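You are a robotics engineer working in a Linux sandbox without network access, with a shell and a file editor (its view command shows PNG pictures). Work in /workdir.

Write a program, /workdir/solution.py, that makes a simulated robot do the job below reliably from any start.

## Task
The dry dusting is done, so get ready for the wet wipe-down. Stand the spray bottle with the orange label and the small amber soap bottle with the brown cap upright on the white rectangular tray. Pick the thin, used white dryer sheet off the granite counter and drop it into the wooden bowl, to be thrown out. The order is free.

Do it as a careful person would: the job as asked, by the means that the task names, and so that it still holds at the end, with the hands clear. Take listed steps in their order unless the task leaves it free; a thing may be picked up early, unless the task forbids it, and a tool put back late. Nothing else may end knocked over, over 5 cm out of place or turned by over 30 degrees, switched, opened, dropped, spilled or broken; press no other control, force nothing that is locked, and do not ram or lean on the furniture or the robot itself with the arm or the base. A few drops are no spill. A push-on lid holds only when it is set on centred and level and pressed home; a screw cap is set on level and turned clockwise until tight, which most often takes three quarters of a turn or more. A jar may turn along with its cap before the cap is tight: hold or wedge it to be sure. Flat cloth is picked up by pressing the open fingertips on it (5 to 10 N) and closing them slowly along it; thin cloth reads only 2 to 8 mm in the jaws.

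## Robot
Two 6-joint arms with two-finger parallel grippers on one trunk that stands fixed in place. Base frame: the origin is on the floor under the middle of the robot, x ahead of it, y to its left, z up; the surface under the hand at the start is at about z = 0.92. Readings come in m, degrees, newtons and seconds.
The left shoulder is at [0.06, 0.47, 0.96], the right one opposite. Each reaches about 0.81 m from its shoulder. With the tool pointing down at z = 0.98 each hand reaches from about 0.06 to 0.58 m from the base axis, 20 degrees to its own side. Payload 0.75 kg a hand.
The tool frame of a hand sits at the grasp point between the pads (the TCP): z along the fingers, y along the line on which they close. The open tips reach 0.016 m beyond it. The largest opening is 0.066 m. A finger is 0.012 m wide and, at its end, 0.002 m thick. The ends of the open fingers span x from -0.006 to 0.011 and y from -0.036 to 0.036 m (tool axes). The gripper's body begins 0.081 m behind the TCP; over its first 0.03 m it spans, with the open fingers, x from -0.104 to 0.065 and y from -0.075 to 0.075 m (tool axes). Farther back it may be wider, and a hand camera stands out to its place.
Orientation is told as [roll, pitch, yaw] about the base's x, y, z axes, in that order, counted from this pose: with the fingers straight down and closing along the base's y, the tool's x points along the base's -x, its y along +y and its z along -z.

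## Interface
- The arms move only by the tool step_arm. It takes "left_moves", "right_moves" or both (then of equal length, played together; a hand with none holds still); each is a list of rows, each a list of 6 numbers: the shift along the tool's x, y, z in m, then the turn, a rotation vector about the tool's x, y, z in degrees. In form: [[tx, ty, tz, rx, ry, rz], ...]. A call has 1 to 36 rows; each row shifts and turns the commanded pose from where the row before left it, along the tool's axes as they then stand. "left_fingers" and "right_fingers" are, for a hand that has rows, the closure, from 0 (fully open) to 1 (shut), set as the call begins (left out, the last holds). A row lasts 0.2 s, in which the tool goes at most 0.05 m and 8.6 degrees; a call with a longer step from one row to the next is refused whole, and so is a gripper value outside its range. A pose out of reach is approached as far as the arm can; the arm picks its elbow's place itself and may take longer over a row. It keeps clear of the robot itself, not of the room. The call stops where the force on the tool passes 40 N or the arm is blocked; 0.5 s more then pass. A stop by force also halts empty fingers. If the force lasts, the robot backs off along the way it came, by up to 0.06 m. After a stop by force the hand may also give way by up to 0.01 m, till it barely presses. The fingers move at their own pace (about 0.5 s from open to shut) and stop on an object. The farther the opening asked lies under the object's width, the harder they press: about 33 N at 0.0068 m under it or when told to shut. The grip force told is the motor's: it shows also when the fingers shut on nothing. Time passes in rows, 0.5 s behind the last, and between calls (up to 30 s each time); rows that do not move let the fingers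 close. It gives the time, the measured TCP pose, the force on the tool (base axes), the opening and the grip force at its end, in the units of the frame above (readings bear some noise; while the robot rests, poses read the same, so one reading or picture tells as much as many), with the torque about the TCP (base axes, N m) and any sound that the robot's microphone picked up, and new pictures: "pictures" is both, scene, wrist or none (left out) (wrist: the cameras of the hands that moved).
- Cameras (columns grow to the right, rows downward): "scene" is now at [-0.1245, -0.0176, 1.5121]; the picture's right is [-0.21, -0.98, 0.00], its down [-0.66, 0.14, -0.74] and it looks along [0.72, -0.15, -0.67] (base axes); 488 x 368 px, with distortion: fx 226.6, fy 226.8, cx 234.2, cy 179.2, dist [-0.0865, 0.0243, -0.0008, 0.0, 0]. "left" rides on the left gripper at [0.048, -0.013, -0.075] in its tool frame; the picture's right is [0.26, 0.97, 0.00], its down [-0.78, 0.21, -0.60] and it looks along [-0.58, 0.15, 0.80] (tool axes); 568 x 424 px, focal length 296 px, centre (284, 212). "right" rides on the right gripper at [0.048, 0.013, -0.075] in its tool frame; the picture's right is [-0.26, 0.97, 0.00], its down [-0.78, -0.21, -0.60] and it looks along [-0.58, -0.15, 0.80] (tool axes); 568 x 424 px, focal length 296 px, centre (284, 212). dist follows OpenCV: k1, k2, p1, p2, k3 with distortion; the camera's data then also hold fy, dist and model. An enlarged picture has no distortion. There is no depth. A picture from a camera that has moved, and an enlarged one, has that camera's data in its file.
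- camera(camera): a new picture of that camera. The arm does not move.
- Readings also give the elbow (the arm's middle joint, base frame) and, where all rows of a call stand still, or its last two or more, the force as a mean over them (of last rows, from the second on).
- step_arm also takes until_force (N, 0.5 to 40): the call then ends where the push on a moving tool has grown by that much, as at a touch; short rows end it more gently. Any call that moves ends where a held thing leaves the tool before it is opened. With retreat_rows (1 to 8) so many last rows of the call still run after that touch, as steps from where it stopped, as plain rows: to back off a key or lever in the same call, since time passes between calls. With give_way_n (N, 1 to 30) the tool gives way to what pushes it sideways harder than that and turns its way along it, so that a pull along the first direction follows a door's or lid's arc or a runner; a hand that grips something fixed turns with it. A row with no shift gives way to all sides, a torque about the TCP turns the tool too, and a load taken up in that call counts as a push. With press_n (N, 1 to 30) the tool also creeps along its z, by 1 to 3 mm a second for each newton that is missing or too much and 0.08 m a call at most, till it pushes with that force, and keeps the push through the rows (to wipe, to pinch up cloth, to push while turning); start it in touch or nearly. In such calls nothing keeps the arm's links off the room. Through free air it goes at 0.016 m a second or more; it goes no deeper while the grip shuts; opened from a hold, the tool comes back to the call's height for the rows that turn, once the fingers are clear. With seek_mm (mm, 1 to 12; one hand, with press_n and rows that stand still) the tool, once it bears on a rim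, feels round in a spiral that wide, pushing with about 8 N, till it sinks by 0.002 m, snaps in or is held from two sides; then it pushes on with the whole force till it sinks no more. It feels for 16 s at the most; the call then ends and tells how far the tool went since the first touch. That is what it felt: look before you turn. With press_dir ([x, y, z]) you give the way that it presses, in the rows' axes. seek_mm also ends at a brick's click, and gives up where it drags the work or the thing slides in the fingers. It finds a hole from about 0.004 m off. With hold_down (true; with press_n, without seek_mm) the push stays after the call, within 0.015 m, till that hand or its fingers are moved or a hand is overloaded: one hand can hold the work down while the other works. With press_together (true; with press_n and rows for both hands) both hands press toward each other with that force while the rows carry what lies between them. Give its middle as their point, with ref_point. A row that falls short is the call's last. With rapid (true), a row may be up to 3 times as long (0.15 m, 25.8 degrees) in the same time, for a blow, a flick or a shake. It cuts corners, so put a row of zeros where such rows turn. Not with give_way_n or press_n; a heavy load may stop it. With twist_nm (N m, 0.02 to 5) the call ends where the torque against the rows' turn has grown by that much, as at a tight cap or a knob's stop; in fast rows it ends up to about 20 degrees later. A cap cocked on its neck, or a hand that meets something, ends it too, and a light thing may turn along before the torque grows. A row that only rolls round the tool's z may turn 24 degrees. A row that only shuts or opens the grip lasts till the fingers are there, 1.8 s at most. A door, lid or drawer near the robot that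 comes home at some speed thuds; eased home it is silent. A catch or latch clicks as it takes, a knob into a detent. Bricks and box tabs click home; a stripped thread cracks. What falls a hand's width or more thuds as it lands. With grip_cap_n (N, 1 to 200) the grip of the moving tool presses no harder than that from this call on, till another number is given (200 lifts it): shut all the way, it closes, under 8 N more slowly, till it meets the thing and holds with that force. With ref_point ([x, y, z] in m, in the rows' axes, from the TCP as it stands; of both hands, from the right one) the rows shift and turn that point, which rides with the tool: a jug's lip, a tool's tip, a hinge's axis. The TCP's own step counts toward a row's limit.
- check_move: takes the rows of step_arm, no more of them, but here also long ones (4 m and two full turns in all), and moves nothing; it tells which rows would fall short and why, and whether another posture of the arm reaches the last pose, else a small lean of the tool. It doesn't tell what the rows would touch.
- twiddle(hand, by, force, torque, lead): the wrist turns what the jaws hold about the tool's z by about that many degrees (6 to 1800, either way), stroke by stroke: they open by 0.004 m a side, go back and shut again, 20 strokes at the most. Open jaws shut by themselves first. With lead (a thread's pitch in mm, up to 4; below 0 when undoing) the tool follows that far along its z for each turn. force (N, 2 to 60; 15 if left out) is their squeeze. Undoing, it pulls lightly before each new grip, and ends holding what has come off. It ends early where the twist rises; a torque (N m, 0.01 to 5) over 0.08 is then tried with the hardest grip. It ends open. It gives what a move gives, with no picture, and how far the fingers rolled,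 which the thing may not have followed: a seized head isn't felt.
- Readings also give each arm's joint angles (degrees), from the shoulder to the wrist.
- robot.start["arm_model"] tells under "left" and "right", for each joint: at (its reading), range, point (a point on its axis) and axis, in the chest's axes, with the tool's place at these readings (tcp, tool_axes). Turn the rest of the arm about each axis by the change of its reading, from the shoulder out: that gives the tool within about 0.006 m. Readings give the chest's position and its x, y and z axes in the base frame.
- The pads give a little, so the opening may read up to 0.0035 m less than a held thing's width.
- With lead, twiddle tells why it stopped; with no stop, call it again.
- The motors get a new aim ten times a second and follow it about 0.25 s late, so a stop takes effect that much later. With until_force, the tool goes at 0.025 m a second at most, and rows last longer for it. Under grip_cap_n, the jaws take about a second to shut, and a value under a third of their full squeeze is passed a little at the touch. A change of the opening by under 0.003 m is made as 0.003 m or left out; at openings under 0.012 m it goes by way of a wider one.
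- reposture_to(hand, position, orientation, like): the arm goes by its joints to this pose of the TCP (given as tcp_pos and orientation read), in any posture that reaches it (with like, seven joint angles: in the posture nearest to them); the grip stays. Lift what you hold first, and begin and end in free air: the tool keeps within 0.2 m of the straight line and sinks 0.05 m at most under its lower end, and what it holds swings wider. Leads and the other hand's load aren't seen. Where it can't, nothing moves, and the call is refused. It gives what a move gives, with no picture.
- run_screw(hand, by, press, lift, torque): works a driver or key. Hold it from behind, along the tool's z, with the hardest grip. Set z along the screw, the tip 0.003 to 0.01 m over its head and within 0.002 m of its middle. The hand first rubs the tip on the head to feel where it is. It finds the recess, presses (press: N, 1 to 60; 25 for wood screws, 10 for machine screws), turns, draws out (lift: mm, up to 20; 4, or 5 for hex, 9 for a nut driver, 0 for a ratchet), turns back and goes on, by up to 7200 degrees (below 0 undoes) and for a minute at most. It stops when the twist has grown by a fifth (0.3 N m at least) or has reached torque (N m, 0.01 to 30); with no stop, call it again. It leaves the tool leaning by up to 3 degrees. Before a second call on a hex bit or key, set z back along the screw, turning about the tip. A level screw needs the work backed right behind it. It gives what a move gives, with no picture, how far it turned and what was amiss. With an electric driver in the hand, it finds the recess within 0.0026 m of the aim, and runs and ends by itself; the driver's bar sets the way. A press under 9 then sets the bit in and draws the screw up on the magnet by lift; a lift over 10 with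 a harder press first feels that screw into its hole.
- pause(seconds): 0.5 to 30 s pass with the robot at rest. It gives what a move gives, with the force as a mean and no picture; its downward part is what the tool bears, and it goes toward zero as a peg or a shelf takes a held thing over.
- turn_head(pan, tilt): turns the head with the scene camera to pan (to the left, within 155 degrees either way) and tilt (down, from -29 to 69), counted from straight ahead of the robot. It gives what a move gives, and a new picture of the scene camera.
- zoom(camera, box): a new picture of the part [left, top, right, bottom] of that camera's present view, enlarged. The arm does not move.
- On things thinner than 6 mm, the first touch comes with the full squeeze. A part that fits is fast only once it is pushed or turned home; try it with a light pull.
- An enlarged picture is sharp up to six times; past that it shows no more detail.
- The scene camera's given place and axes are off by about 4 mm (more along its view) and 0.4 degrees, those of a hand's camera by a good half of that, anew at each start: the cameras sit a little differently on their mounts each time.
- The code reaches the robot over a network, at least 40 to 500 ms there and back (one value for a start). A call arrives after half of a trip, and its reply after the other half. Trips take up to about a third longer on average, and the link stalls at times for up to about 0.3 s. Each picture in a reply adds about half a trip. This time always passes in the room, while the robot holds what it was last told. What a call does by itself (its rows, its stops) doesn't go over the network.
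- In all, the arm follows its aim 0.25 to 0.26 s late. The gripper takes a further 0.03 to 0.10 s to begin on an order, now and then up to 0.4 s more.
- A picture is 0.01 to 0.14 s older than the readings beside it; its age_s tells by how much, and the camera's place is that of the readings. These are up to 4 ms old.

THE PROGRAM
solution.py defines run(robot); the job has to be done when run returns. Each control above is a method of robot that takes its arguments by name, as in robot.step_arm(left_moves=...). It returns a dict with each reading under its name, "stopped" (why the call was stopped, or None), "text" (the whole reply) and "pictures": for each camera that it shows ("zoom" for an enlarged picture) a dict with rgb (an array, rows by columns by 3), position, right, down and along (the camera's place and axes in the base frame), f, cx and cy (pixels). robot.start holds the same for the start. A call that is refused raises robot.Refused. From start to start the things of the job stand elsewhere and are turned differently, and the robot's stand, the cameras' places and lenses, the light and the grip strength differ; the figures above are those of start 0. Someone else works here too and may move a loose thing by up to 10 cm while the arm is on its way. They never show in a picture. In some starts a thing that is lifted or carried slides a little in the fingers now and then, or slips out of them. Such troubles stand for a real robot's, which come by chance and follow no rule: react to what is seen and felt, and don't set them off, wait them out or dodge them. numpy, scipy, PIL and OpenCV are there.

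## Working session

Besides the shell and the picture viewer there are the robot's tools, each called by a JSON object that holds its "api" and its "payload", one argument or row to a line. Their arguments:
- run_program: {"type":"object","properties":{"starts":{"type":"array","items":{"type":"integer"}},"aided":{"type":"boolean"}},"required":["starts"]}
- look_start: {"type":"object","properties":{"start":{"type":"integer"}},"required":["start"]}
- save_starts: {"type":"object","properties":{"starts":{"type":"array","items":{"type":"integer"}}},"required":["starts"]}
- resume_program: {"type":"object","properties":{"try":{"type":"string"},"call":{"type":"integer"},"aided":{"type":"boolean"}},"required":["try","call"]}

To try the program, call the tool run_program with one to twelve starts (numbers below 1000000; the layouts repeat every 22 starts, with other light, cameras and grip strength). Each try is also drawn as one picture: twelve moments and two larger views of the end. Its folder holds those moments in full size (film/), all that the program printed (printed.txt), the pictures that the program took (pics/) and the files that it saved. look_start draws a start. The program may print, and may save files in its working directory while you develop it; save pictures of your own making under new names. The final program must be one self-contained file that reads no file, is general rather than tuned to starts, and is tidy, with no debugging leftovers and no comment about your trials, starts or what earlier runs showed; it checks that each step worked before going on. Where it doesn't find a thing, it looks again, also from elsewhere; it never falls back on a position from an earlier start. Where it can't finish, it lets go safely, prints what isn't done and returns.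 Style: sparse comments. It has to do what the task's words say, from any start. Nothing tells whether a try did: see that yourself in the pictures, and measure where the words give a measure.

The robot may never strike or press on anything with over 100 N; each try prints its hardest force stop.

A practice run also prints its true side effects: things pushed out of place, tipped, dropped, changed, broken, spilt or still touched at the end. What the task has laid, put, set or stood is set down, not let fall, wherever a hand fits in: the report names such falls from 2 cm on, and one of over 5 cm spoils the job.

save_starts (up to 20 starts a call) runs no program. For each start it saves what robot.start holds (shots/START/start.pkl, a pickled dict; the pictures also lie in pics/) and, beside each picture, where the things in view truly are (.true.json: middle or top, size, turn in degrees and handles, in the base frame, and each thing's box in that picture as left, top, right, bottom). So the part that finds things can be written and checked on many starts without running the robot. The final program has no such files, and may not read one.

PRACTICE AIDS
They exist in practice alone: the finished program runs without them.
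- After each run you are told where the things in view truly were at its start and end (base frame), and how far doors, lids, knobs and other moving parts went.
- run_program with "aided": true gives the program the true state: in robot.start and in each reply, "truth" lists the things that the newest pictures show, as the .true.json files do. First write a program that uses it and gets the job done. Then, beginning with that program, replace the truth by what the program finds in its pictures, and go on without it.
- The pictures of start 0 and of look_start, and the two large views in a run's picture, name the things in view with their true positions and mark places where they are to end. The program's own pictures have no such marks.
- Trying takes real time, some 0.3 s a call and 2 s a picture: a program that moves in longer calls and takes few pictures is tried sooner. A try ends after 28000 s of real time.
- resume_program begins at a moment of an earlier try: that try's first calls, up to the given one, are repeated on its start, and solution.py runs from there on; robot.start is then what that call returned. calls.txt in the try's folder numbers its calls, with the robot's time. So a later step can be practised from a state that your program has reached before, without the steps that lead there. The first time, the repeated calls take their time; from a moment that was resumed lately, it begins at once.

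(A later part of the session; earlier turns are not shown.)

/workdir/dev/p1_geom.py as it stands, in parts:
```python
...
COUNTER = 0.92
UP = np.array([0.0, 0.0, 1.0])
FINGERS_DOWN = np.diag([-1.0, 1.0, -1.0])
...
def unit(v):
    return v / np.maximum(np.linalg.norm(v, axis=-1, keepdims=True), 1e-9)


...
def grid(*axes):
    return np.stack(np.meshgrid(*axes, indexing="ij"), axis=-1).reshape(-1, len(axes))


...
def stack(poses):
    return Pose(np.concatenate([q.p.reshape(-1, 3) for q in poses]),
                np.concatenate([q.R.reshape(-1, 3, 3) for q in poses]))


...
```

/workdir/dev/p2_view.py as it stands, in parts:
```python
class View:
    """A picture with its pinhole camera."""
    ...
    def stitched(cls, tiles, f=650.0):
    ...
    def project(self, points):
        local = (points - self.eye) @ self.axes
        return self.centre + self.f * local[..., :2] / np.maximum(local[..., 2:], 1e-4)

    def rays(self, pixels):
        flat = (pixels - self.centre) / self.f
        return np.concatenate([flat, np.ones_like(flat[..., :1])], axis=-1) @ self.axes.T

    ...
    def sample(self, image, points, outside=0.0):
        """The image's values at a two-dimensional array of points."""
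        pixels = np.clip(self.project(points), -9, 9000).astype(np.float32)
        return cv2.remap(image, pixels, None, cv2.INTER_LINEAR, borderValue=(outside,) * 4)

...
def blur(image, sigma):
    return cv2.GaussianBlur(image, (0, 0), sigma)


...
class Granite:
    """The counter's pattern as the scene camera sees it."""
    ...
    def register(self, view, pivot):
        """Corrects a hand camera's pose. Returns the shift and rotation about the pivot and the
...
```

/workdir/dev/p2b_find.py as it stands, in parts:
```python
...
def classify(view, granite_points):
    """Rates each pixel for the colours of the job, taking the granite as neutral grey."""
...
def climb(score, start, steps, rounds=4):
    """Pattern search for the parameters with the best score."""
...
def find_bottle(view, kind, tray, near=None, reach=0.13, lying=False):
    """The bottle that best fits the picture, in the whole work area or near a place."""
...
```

View /workdir/pics/a.png

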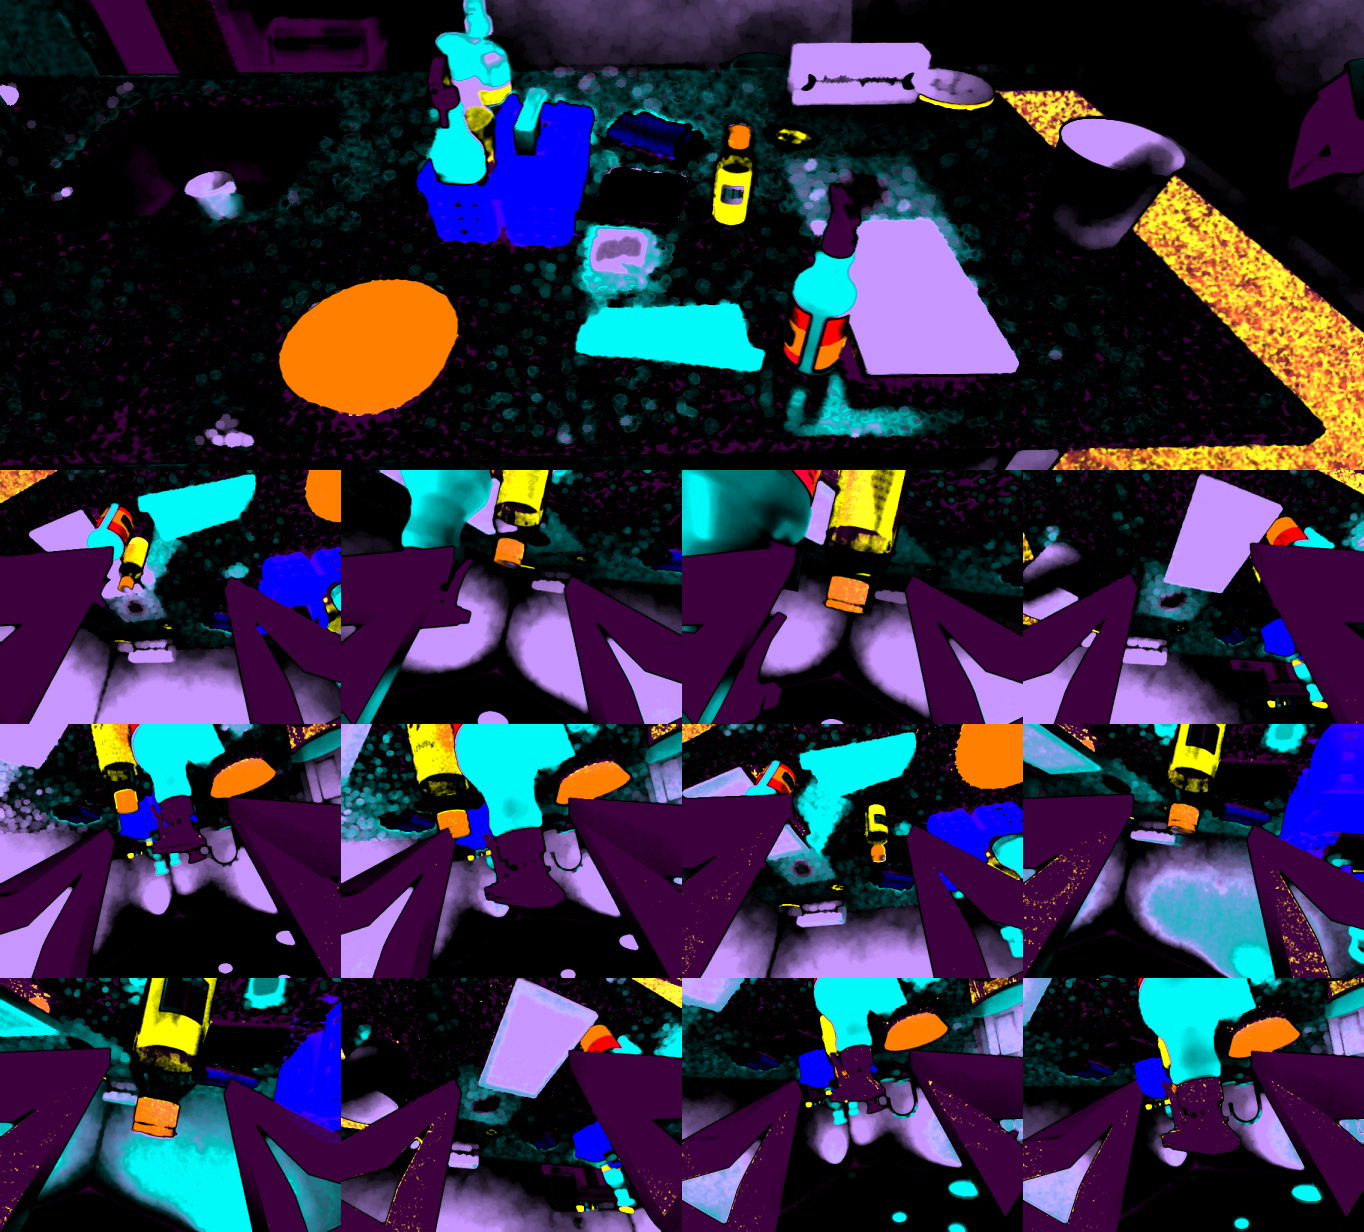

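```bash
cd /workdir; cat > dev/t8.py <<'E'
import pickle,time,json
for f in ('p1_geom','p2_view','p2b_find'): exec(open(f'dev/{f}.py').read())
def feats(v,pts):
    rgb=v.rgb.astype(np.float32); grey=np.nanmedian(v.sample(blur(rgb,5),pts[None],np.nan)[0],axis=0)
    c=blur(rgb,0.9)/grey; l=c.mean(2); a=(c[...,0]-c[...,1])/(l+.05); b=(c[...,1]-c[...,2])/(l+.05)
    return np.dstack([l,np.degrees(np.arctan2(b,a)),np.hypot(a,b)]).astype(np.float32)
def st(v,F,foot,h0,h1,r):
    fr=unit((v.eye-foot)*[1,1,0]); sd=np.cross(UP,fr)
    g=grid(np.linspace(h0,h1,12),np.linspace(-1,1,15)); P=foot+g[:,:1]*UP+r*(np.sin(g[:,1:])*sd+np.cos(g[:,1:])*fr)
    x=v.sample(F,P[None],np.nan)[0]; x=x[np.isfinite(x[:,0])]; x=x[x[:,2]>0.15]
    if len(x)<20: return '-'
    q=np.percentile(x,[10,50,90],axis=0)
    return 'L%.1f/%.1f/%.1f H%d/%d/%d S%.2f/%.2f/%.2f'%tuple(q.T.ravel())
ims=[]
for s,off in ((1,(1.5,-5)),(10,(3,2)),(18,(13,-11)),(5,(2,1))):
    d=pickle.load(open(f'runs/004_start{s}/data.pkl','rb')); T=d['truth']
    sc=View.stitched(d['tiles']); G=Granite(sc)
    m=(np.abs(G.points[:,1])<0.5)&(G.points[:,0]>0.32)&(G.points[:,0]<0.8)
    F=feats(sc,G.points[m]); classify(sc,G.points[m])
    sp=np.r_[np.array(T['surface spray bottle']['centre'][:2])+np.array(off)/1000,COUNTER]
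    print(s,'red',st(sc,F,sp,.063,.09,.032),'| peach',st(sc,F,sp,.02,.05,.032))
    x=F[-250:-150,-60:-10].reshape(-1,3); print('    floor',np.percentile(x,[10,50,90],axis=0).T.round(2).tolist())
    for name,side,pic,p,R in d['wrist']:
        v=View(pic)
        if name=='survey' and s==10:
            im=v.rgb.copy()
            for sg in(-1,1):
                P=np.array([[x,sg*y,z] for x,y,z in [(-.006,.033,.016),(.006,.033,.016),(-.006,.036,.016),(.011,.036,.012),(-.03,.033,-.065),(.02,.033,-.065),(-.03,.07,-.06),(.022,.07,-.06)]])@R.T+p
                cv2.polylines(im,[cv2.convexHull(v.project(P).astype(np.int32))],True,(255,0,255))
            ims.append(im)
        r=G.register(v,p); classify(v,r[2]); b=find_bottle(v,SOAP,None)
        if b is not None and b.score>0.6 and name=='soap bottle':
            F=feats(v,r[2]); print('    cap',st(v,F,b.foot,.13,.147,.015),'| tan',st(v,F,b.foot,.04,.09,.026))
    b=find_bottle(sc,SOAP,None)
    if b.score>.6: F=feats(sc,G.points[m]); print('  sc cap',st(sc,F,b.foot,.13,.147,.015),'| tan',st(sc,F,b.foot,.04,.09,.026),'| olive',st(sc,F,b.foot,.008,.025,.026))
cv2.imwrite('pics/a.png',np.hstack(ims)[...,::-1])
E
python3 dev/t8.py
```

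```text
1 red L0.8/1.0/1.2 H6/13/16 S0.23/0.48/0.76 | peach L0.9/1.2/1.3 H36/41/42 S0.30/0.34/0.36
    floor [[0.42, 0.45, 0.48], [49.19, 54.25, 58.94], [0.24, 0.27, 0.3]]
    cap L0.5/0.5/0.6 H45/47/50 S0.29/0.35/0.37 | tan L0.6/0.7/0.8 H56/64/84 S0.18/0.23/0.28
    cap L0.4/0.4/0.6 H44/47/50 S0.26/0.33/0.36 | tan L0.4/0.6/0.7 H54/64/75 S0.17/0.23/0.31
10 red L0.8/1.0/1.2 H6/14/16 S0.29/0.45/0.71 | peach L0.9/1.1/1.3 H35/42/43 S0.26/0.34/0.35
    floor [[0.42, 0.46, 0.48], [49.24, 54.69, 59.89], [0.23, 0.26, 0.3]]
    cap L0.5/0.6/0.7 H45/48/50 S0.28/0.35/0.37 | tan L0.7/0.8/1.1 H63/66/73 S0.17/0.21/0.24
    cap L0.4/0.5/0.7 H44/47/50 S0.27/0.33/0.37 | tan L0.7/0.8/1.0 H63/66/73 S0.17/0.21/0.24
  sc cap L0.7/0.8/1.0 H46/48/73 S0.33/0.37/0.39 | tan L1.1/1.2/1.3 H64/66/68 S0.20/0.23/0.26 | olive L0.5/0.5/0.6 H81/84/87 S0.29/0.41/0.53
18 red L0.6/0.9/1.1 H7/12/25 S0.26/0.51/0.79 | peach L0.6/1.0/1.2 H20/38/40 S0.26/0.34/0.48
    floor [[0.41, 0.44, 0.47], [48.52, 53.4, 58.35], [0.22, 0.24, 0.26]]
  sc cap L0.8/0.9/1.0 H42/44/48 S0.28/0.34/0.35 | tan L1.2/1.4/1.5 H58/61/83 S0.21/0.25/0.27 | olive L0.5/0.6/0.7 H81/84/88 S0.30/0.40/0.47
5 red L0.8/1.0/1.3 H7/12/15 S0.25/0.53/0.76 | peach L0.9/1.2/1.3 H26/40/41 S0.27/0.33/0.36
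    floor [[0.43, 0.45, 0.47], [50.88, 53.84, 56.98], [0.23, 0.25, 0.27]]
    cap L0.4/0.5/0.7 H43/46/49 S0.28/0.34/0.36 | tan L0.7/0.7/1.0 H65/67/73 S0.17/0.23/0.26
  sc cap L0.8/0.9/1.1 H45/47/70 S0.31/0.34/0.36 | tan L1.2/1.3/1.4 H63/65/67 S0.19/0.24/0.26 | olive L0.5/0.6/0.8 H84/86/92 S0.22/0.39/0.46
```

View /workdir/pics/a.png

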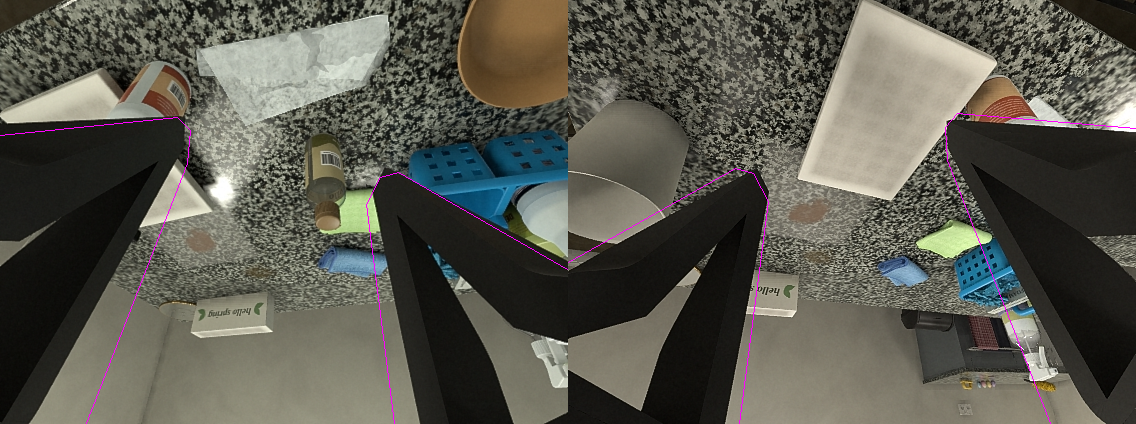

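```bash
cd /workdir; cat > dev/t9.py <<'E'
import pickle,time,json
for f in ('p1_geom','p2_view','p2b_find'): exec(open(f'dev/{f}.py').read())
data=[]
for s in range(22):
    st=pickle.load(open(f'shots/{s}/start.pkl','rb'))
    for h in ('left','right'):
        v=View(st['pictures'][h]); p=np.array(st[h+'_tcp_pos']); R=Rotation.from_euler('xyz',st[h+'_orientation'],degrees=True).as_matrix()@FINGERS_DOWN
        v.eye=R.T@(v.eye-p); v.axes=R.T@v.axes
        if s<5: print(s,h,v.eye.round(4),v.axes[:,2].round(3),v.f,v.rgb.shape,st[h+'_grip_width'],st['pictures'][h].get('dist'))
        data.append((s,h,v))
ims=[]
for h in('left','right'):
    # warp to a common virtual camera and average
    ref=[v for s,hh,v in data if hh==h][0]; acc=[]
    for s,hh,v in data:
        if hh!=h: continue
        U,V=np.meshgrid(np.arange(568.),np.arange(424.)); P=ref.eye+ref.rays(np.dstack([U,V]))*0.1
        g=v.sample(cv2.cvtColor(v.rgb,cv2.COLOR_RGB2GRAY).astype(np.float32),P); acc.append(g)
    ims.append(np.median(acc,0))
cv2.imwrite('pics/a.png',np.clip(np.hstack(ims)*1.8,0,255))
pickle.dump([(s,h,v.__dict__) for s,h,v in data],open('dev/fing.pkl','wb'))
E
python3 dev/t9.py
```

```text
0 left [ 0.0483 -0.0128 -0.0744] [-0.577  0.152  0.803] 295.8 (424, 568, 3) 0.066 None
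0 right [ 0.0471  0.0125 -0.0757] [-0.576 -0.153  0.803] 295.8 (424, 568, 3) 0.066 None
1 left [ 0.0478 -0.0124 -0.0748] [-0.575  0.151  0.804] 295.8 (424, 568, 3) 0.066 None
1 right [ 0.0475  0.0122 -0.0756] [-0.575 -0.155  0.803] 295.8 (424, 568, 3) 0.066 None
2 left [ 0.0473 -0.0127 -0.0743] [-0.576  0.154  0.803] 295.8 (424, 568, 3) 0.066 None
2 right [ 0.0478  0.0129 -0.0758] [-0.576 -0.154  0.803] 295.8 (424, 568, 3) 0.066 None
3 left [ 0.0476 -0.0123 -0.0744] [-0.577  0.153  0.802] 295.8 (424, 568, 3) 0.066 None
3 right [ 0.048   0.0123 -0.0759] [-0.577 -0.152  0.803] 295.8 (424, 568, 3) 0.066 None
4 left [ 0.048  -0.0124 -0.0745] [-0.577  0.15   0.803] 295.8 (424, 568, 3) 0.0661 None
4 right [ 0.0472  0.012  -0.076 ] [-0.577 -0.155  0.802] 295.8 (424, 568, 3) 0.0661 None[ WARN:0@1.084] global loadsave.cpp:1063 imwrite_ Unsupported depth image for selected encoder is fallbacked to CV_8U.
```

View /workdir/pics/a.png

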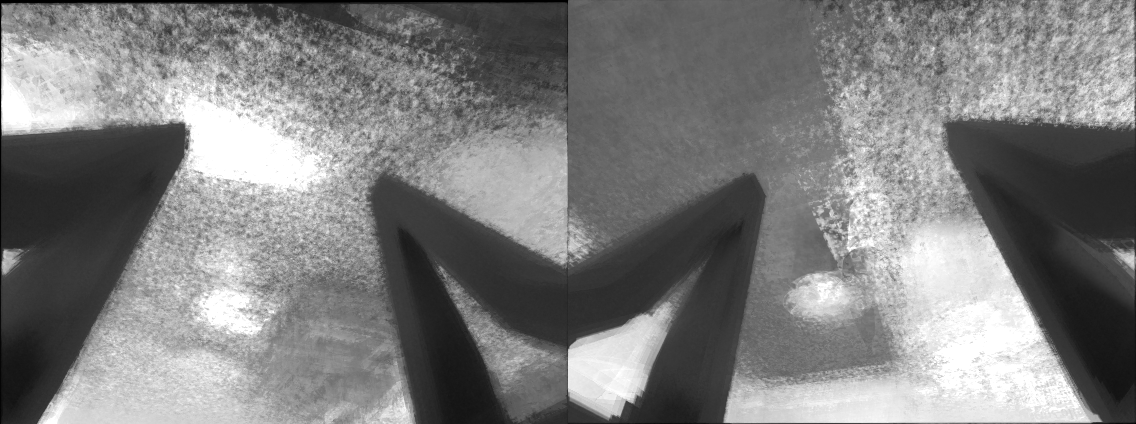

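```bash
cd /workdir; cat > dev/t10.py <<'E'
import pickle,time,json
for f in ('p1_geom','p2_view','p2b_find'): exec(open(f'dev/{f}.py').read())
data=[]
for s,h,d in pickle.load(open('dev/fing.pkl','rb')):
    v=View.__new__(View); v.__dict__=d; data.append((s,h,v))
v=data[0][2]
def dl(uv,a,b):
    a,b=np.array(a,float),np.array(b,float); n=unit(np.array([b[1]-a[1],a[0]-b[0]])); return (uv-a)@n
M=np.array([1,-1,1])
def tri(a,b): return least_squares(lambda P:np.r_[v.project(P*M)-a,v.project(P)-b],[0,.033,.016]).x
def tril(z,la,lb): 
    x=least_squares(lambda P:np.r_[dl(v.project(np.r_[P,z]*M),*la),dl(v.project(np.r_[P,z]),*lb)],[0,.04]).x; return np.r_[x,z]
E_=np.array([tril(-.03,((185,123),(0,133)),((384,173),(568,268))),tri((185,123),(384,173)),tri((187,158),(371,197)),tril(-.03,((187,158),(40,424)),((371,197),(412,424)))])
print(E_.round(4))
def dark(v):
    g=blur(v.rgb.astype(np.float32).mean(2),1.0); return g
G=[dark(v) for s,h,v in data]
def edges(E_):
    t=np.linspace(0.05,.95,20)[:,None]
    return [np.concatenate([a+t*(b-a) for a,b in zip(E_[:-1],E_[1:])])*m for m in (1,M)]
def score(v,g,E_,shifts,w=2.0):
    tot=0
    for P,sg in zip(edges(E_),(1,-1)):
        uv=v.project(P[None]-shifts[:,None]); seg=uv.reshape(len(shifts),3,20,2); d=unit(seg[:,:,-1]-seg[:,:,0]); n=np.repeat(np.stack([-d[...,1],d[...,0]],-1),20,1)*sg
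        f=lambda q:cv2.remap(g,q.astype(np.float32),None,cv2.INTER_LINEAR,borderMode=cv2.BORDER_REPLICATE)
        tot=tot+np.clip(np.log((f(uv+w*n)+8)/(f(uv-w*n)+8)),-.7,.7).mean(1)
    return tot/2
S=np.zeros((44,3))
for it in range(3):
    for i,(s,h,v) in enumerate(data):
        c=grid(*[np.arange(-.008,.0081,.002)]*3); b=c[np.argmax(score(v,G[i],E_,c,5))]
        S[i]=climb(lambda p:score(v,G[i],E_,p),b,[.001]*3,3)
    sc=[score(v,G[i],E_,S[i:i+1])[0] for i,(s,h,v) in enumerate(data)]
    print('mean',S.mean(0).round(4),'L',S[::2].mean(0).round(4),'std',S.std(0).round(4),'max',np.abs(S).max(0),'score',np.min(sc).round(2),np.mean(sc).round(3))
    from scipy.optimize import minimize
    S0=S-S.mean(0)*[1,0,1]
    o=minimize(lambda x:-np.mean([score(v,G[i],x.reshape(4,3)/1000,S0[i:i+1])[0] for i,(s,h,v) in enumerate(data)]),(E_-S.mean(0)*[1,0,1]).ravel()*1000,method='Powell',options={'maxfev':500,'xtol':.05})
    E_=o.x.reshape(4,3)/1000; print(E_.round(4).tolist(),o.fun)
E
python3 dev/t10.py
```

```text
[[ 0.0179  0.0575 -0.03  ]
 [ 0.0076  0.0348  0.0185]
 [-0.0008  0.0321  0.0129]
 [-0.0212  0.0389 -0.03  ]]
mean [0.0002 0.0002 0.0006] L [0.0005 0.0004 0.    ] std [0.0017 0.0014 0.003 ] max [0.0045  0.0035  0.00825] score 0.31 0.451
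[[0.0166, 0.0585, -0.0295], [0.008, 0.034, 0.0174], [-0.0002, 0.0324, 0.0137], [-0.02, 0.0385, -0.031]] -0.51511854
mean [ 0.0002  0.0003 -0.0004] L [ 0.0003  0.0003 -0.0008] std [0.0018 0.0014 0.0026] max [0.00425 0.00375 0.0055 ] score 0.37 0.552
[[0.0164, 0.0585, -0.0291], [0.008, 0.0339, 0.0177], [-0.0009, 0.0327, 0.0151], [-0.0197, 0.0385, -0.0311]] -0.5571401
mean [ 0.      0.0002 -0.0002] L [ 0.0001  0.0002 -0.0005] std [0.0018 0.0014 0.0027] max [0.004   0.0035  0.00625] score 0.38 0.559
[[0.0163, 0.0585, -0.0289], [0.008, 0.0338, 0.0177], [-0.0013, 0.033, 0.016], [-0.0196, 0.0384, -0.0311]] -0.5600926
```

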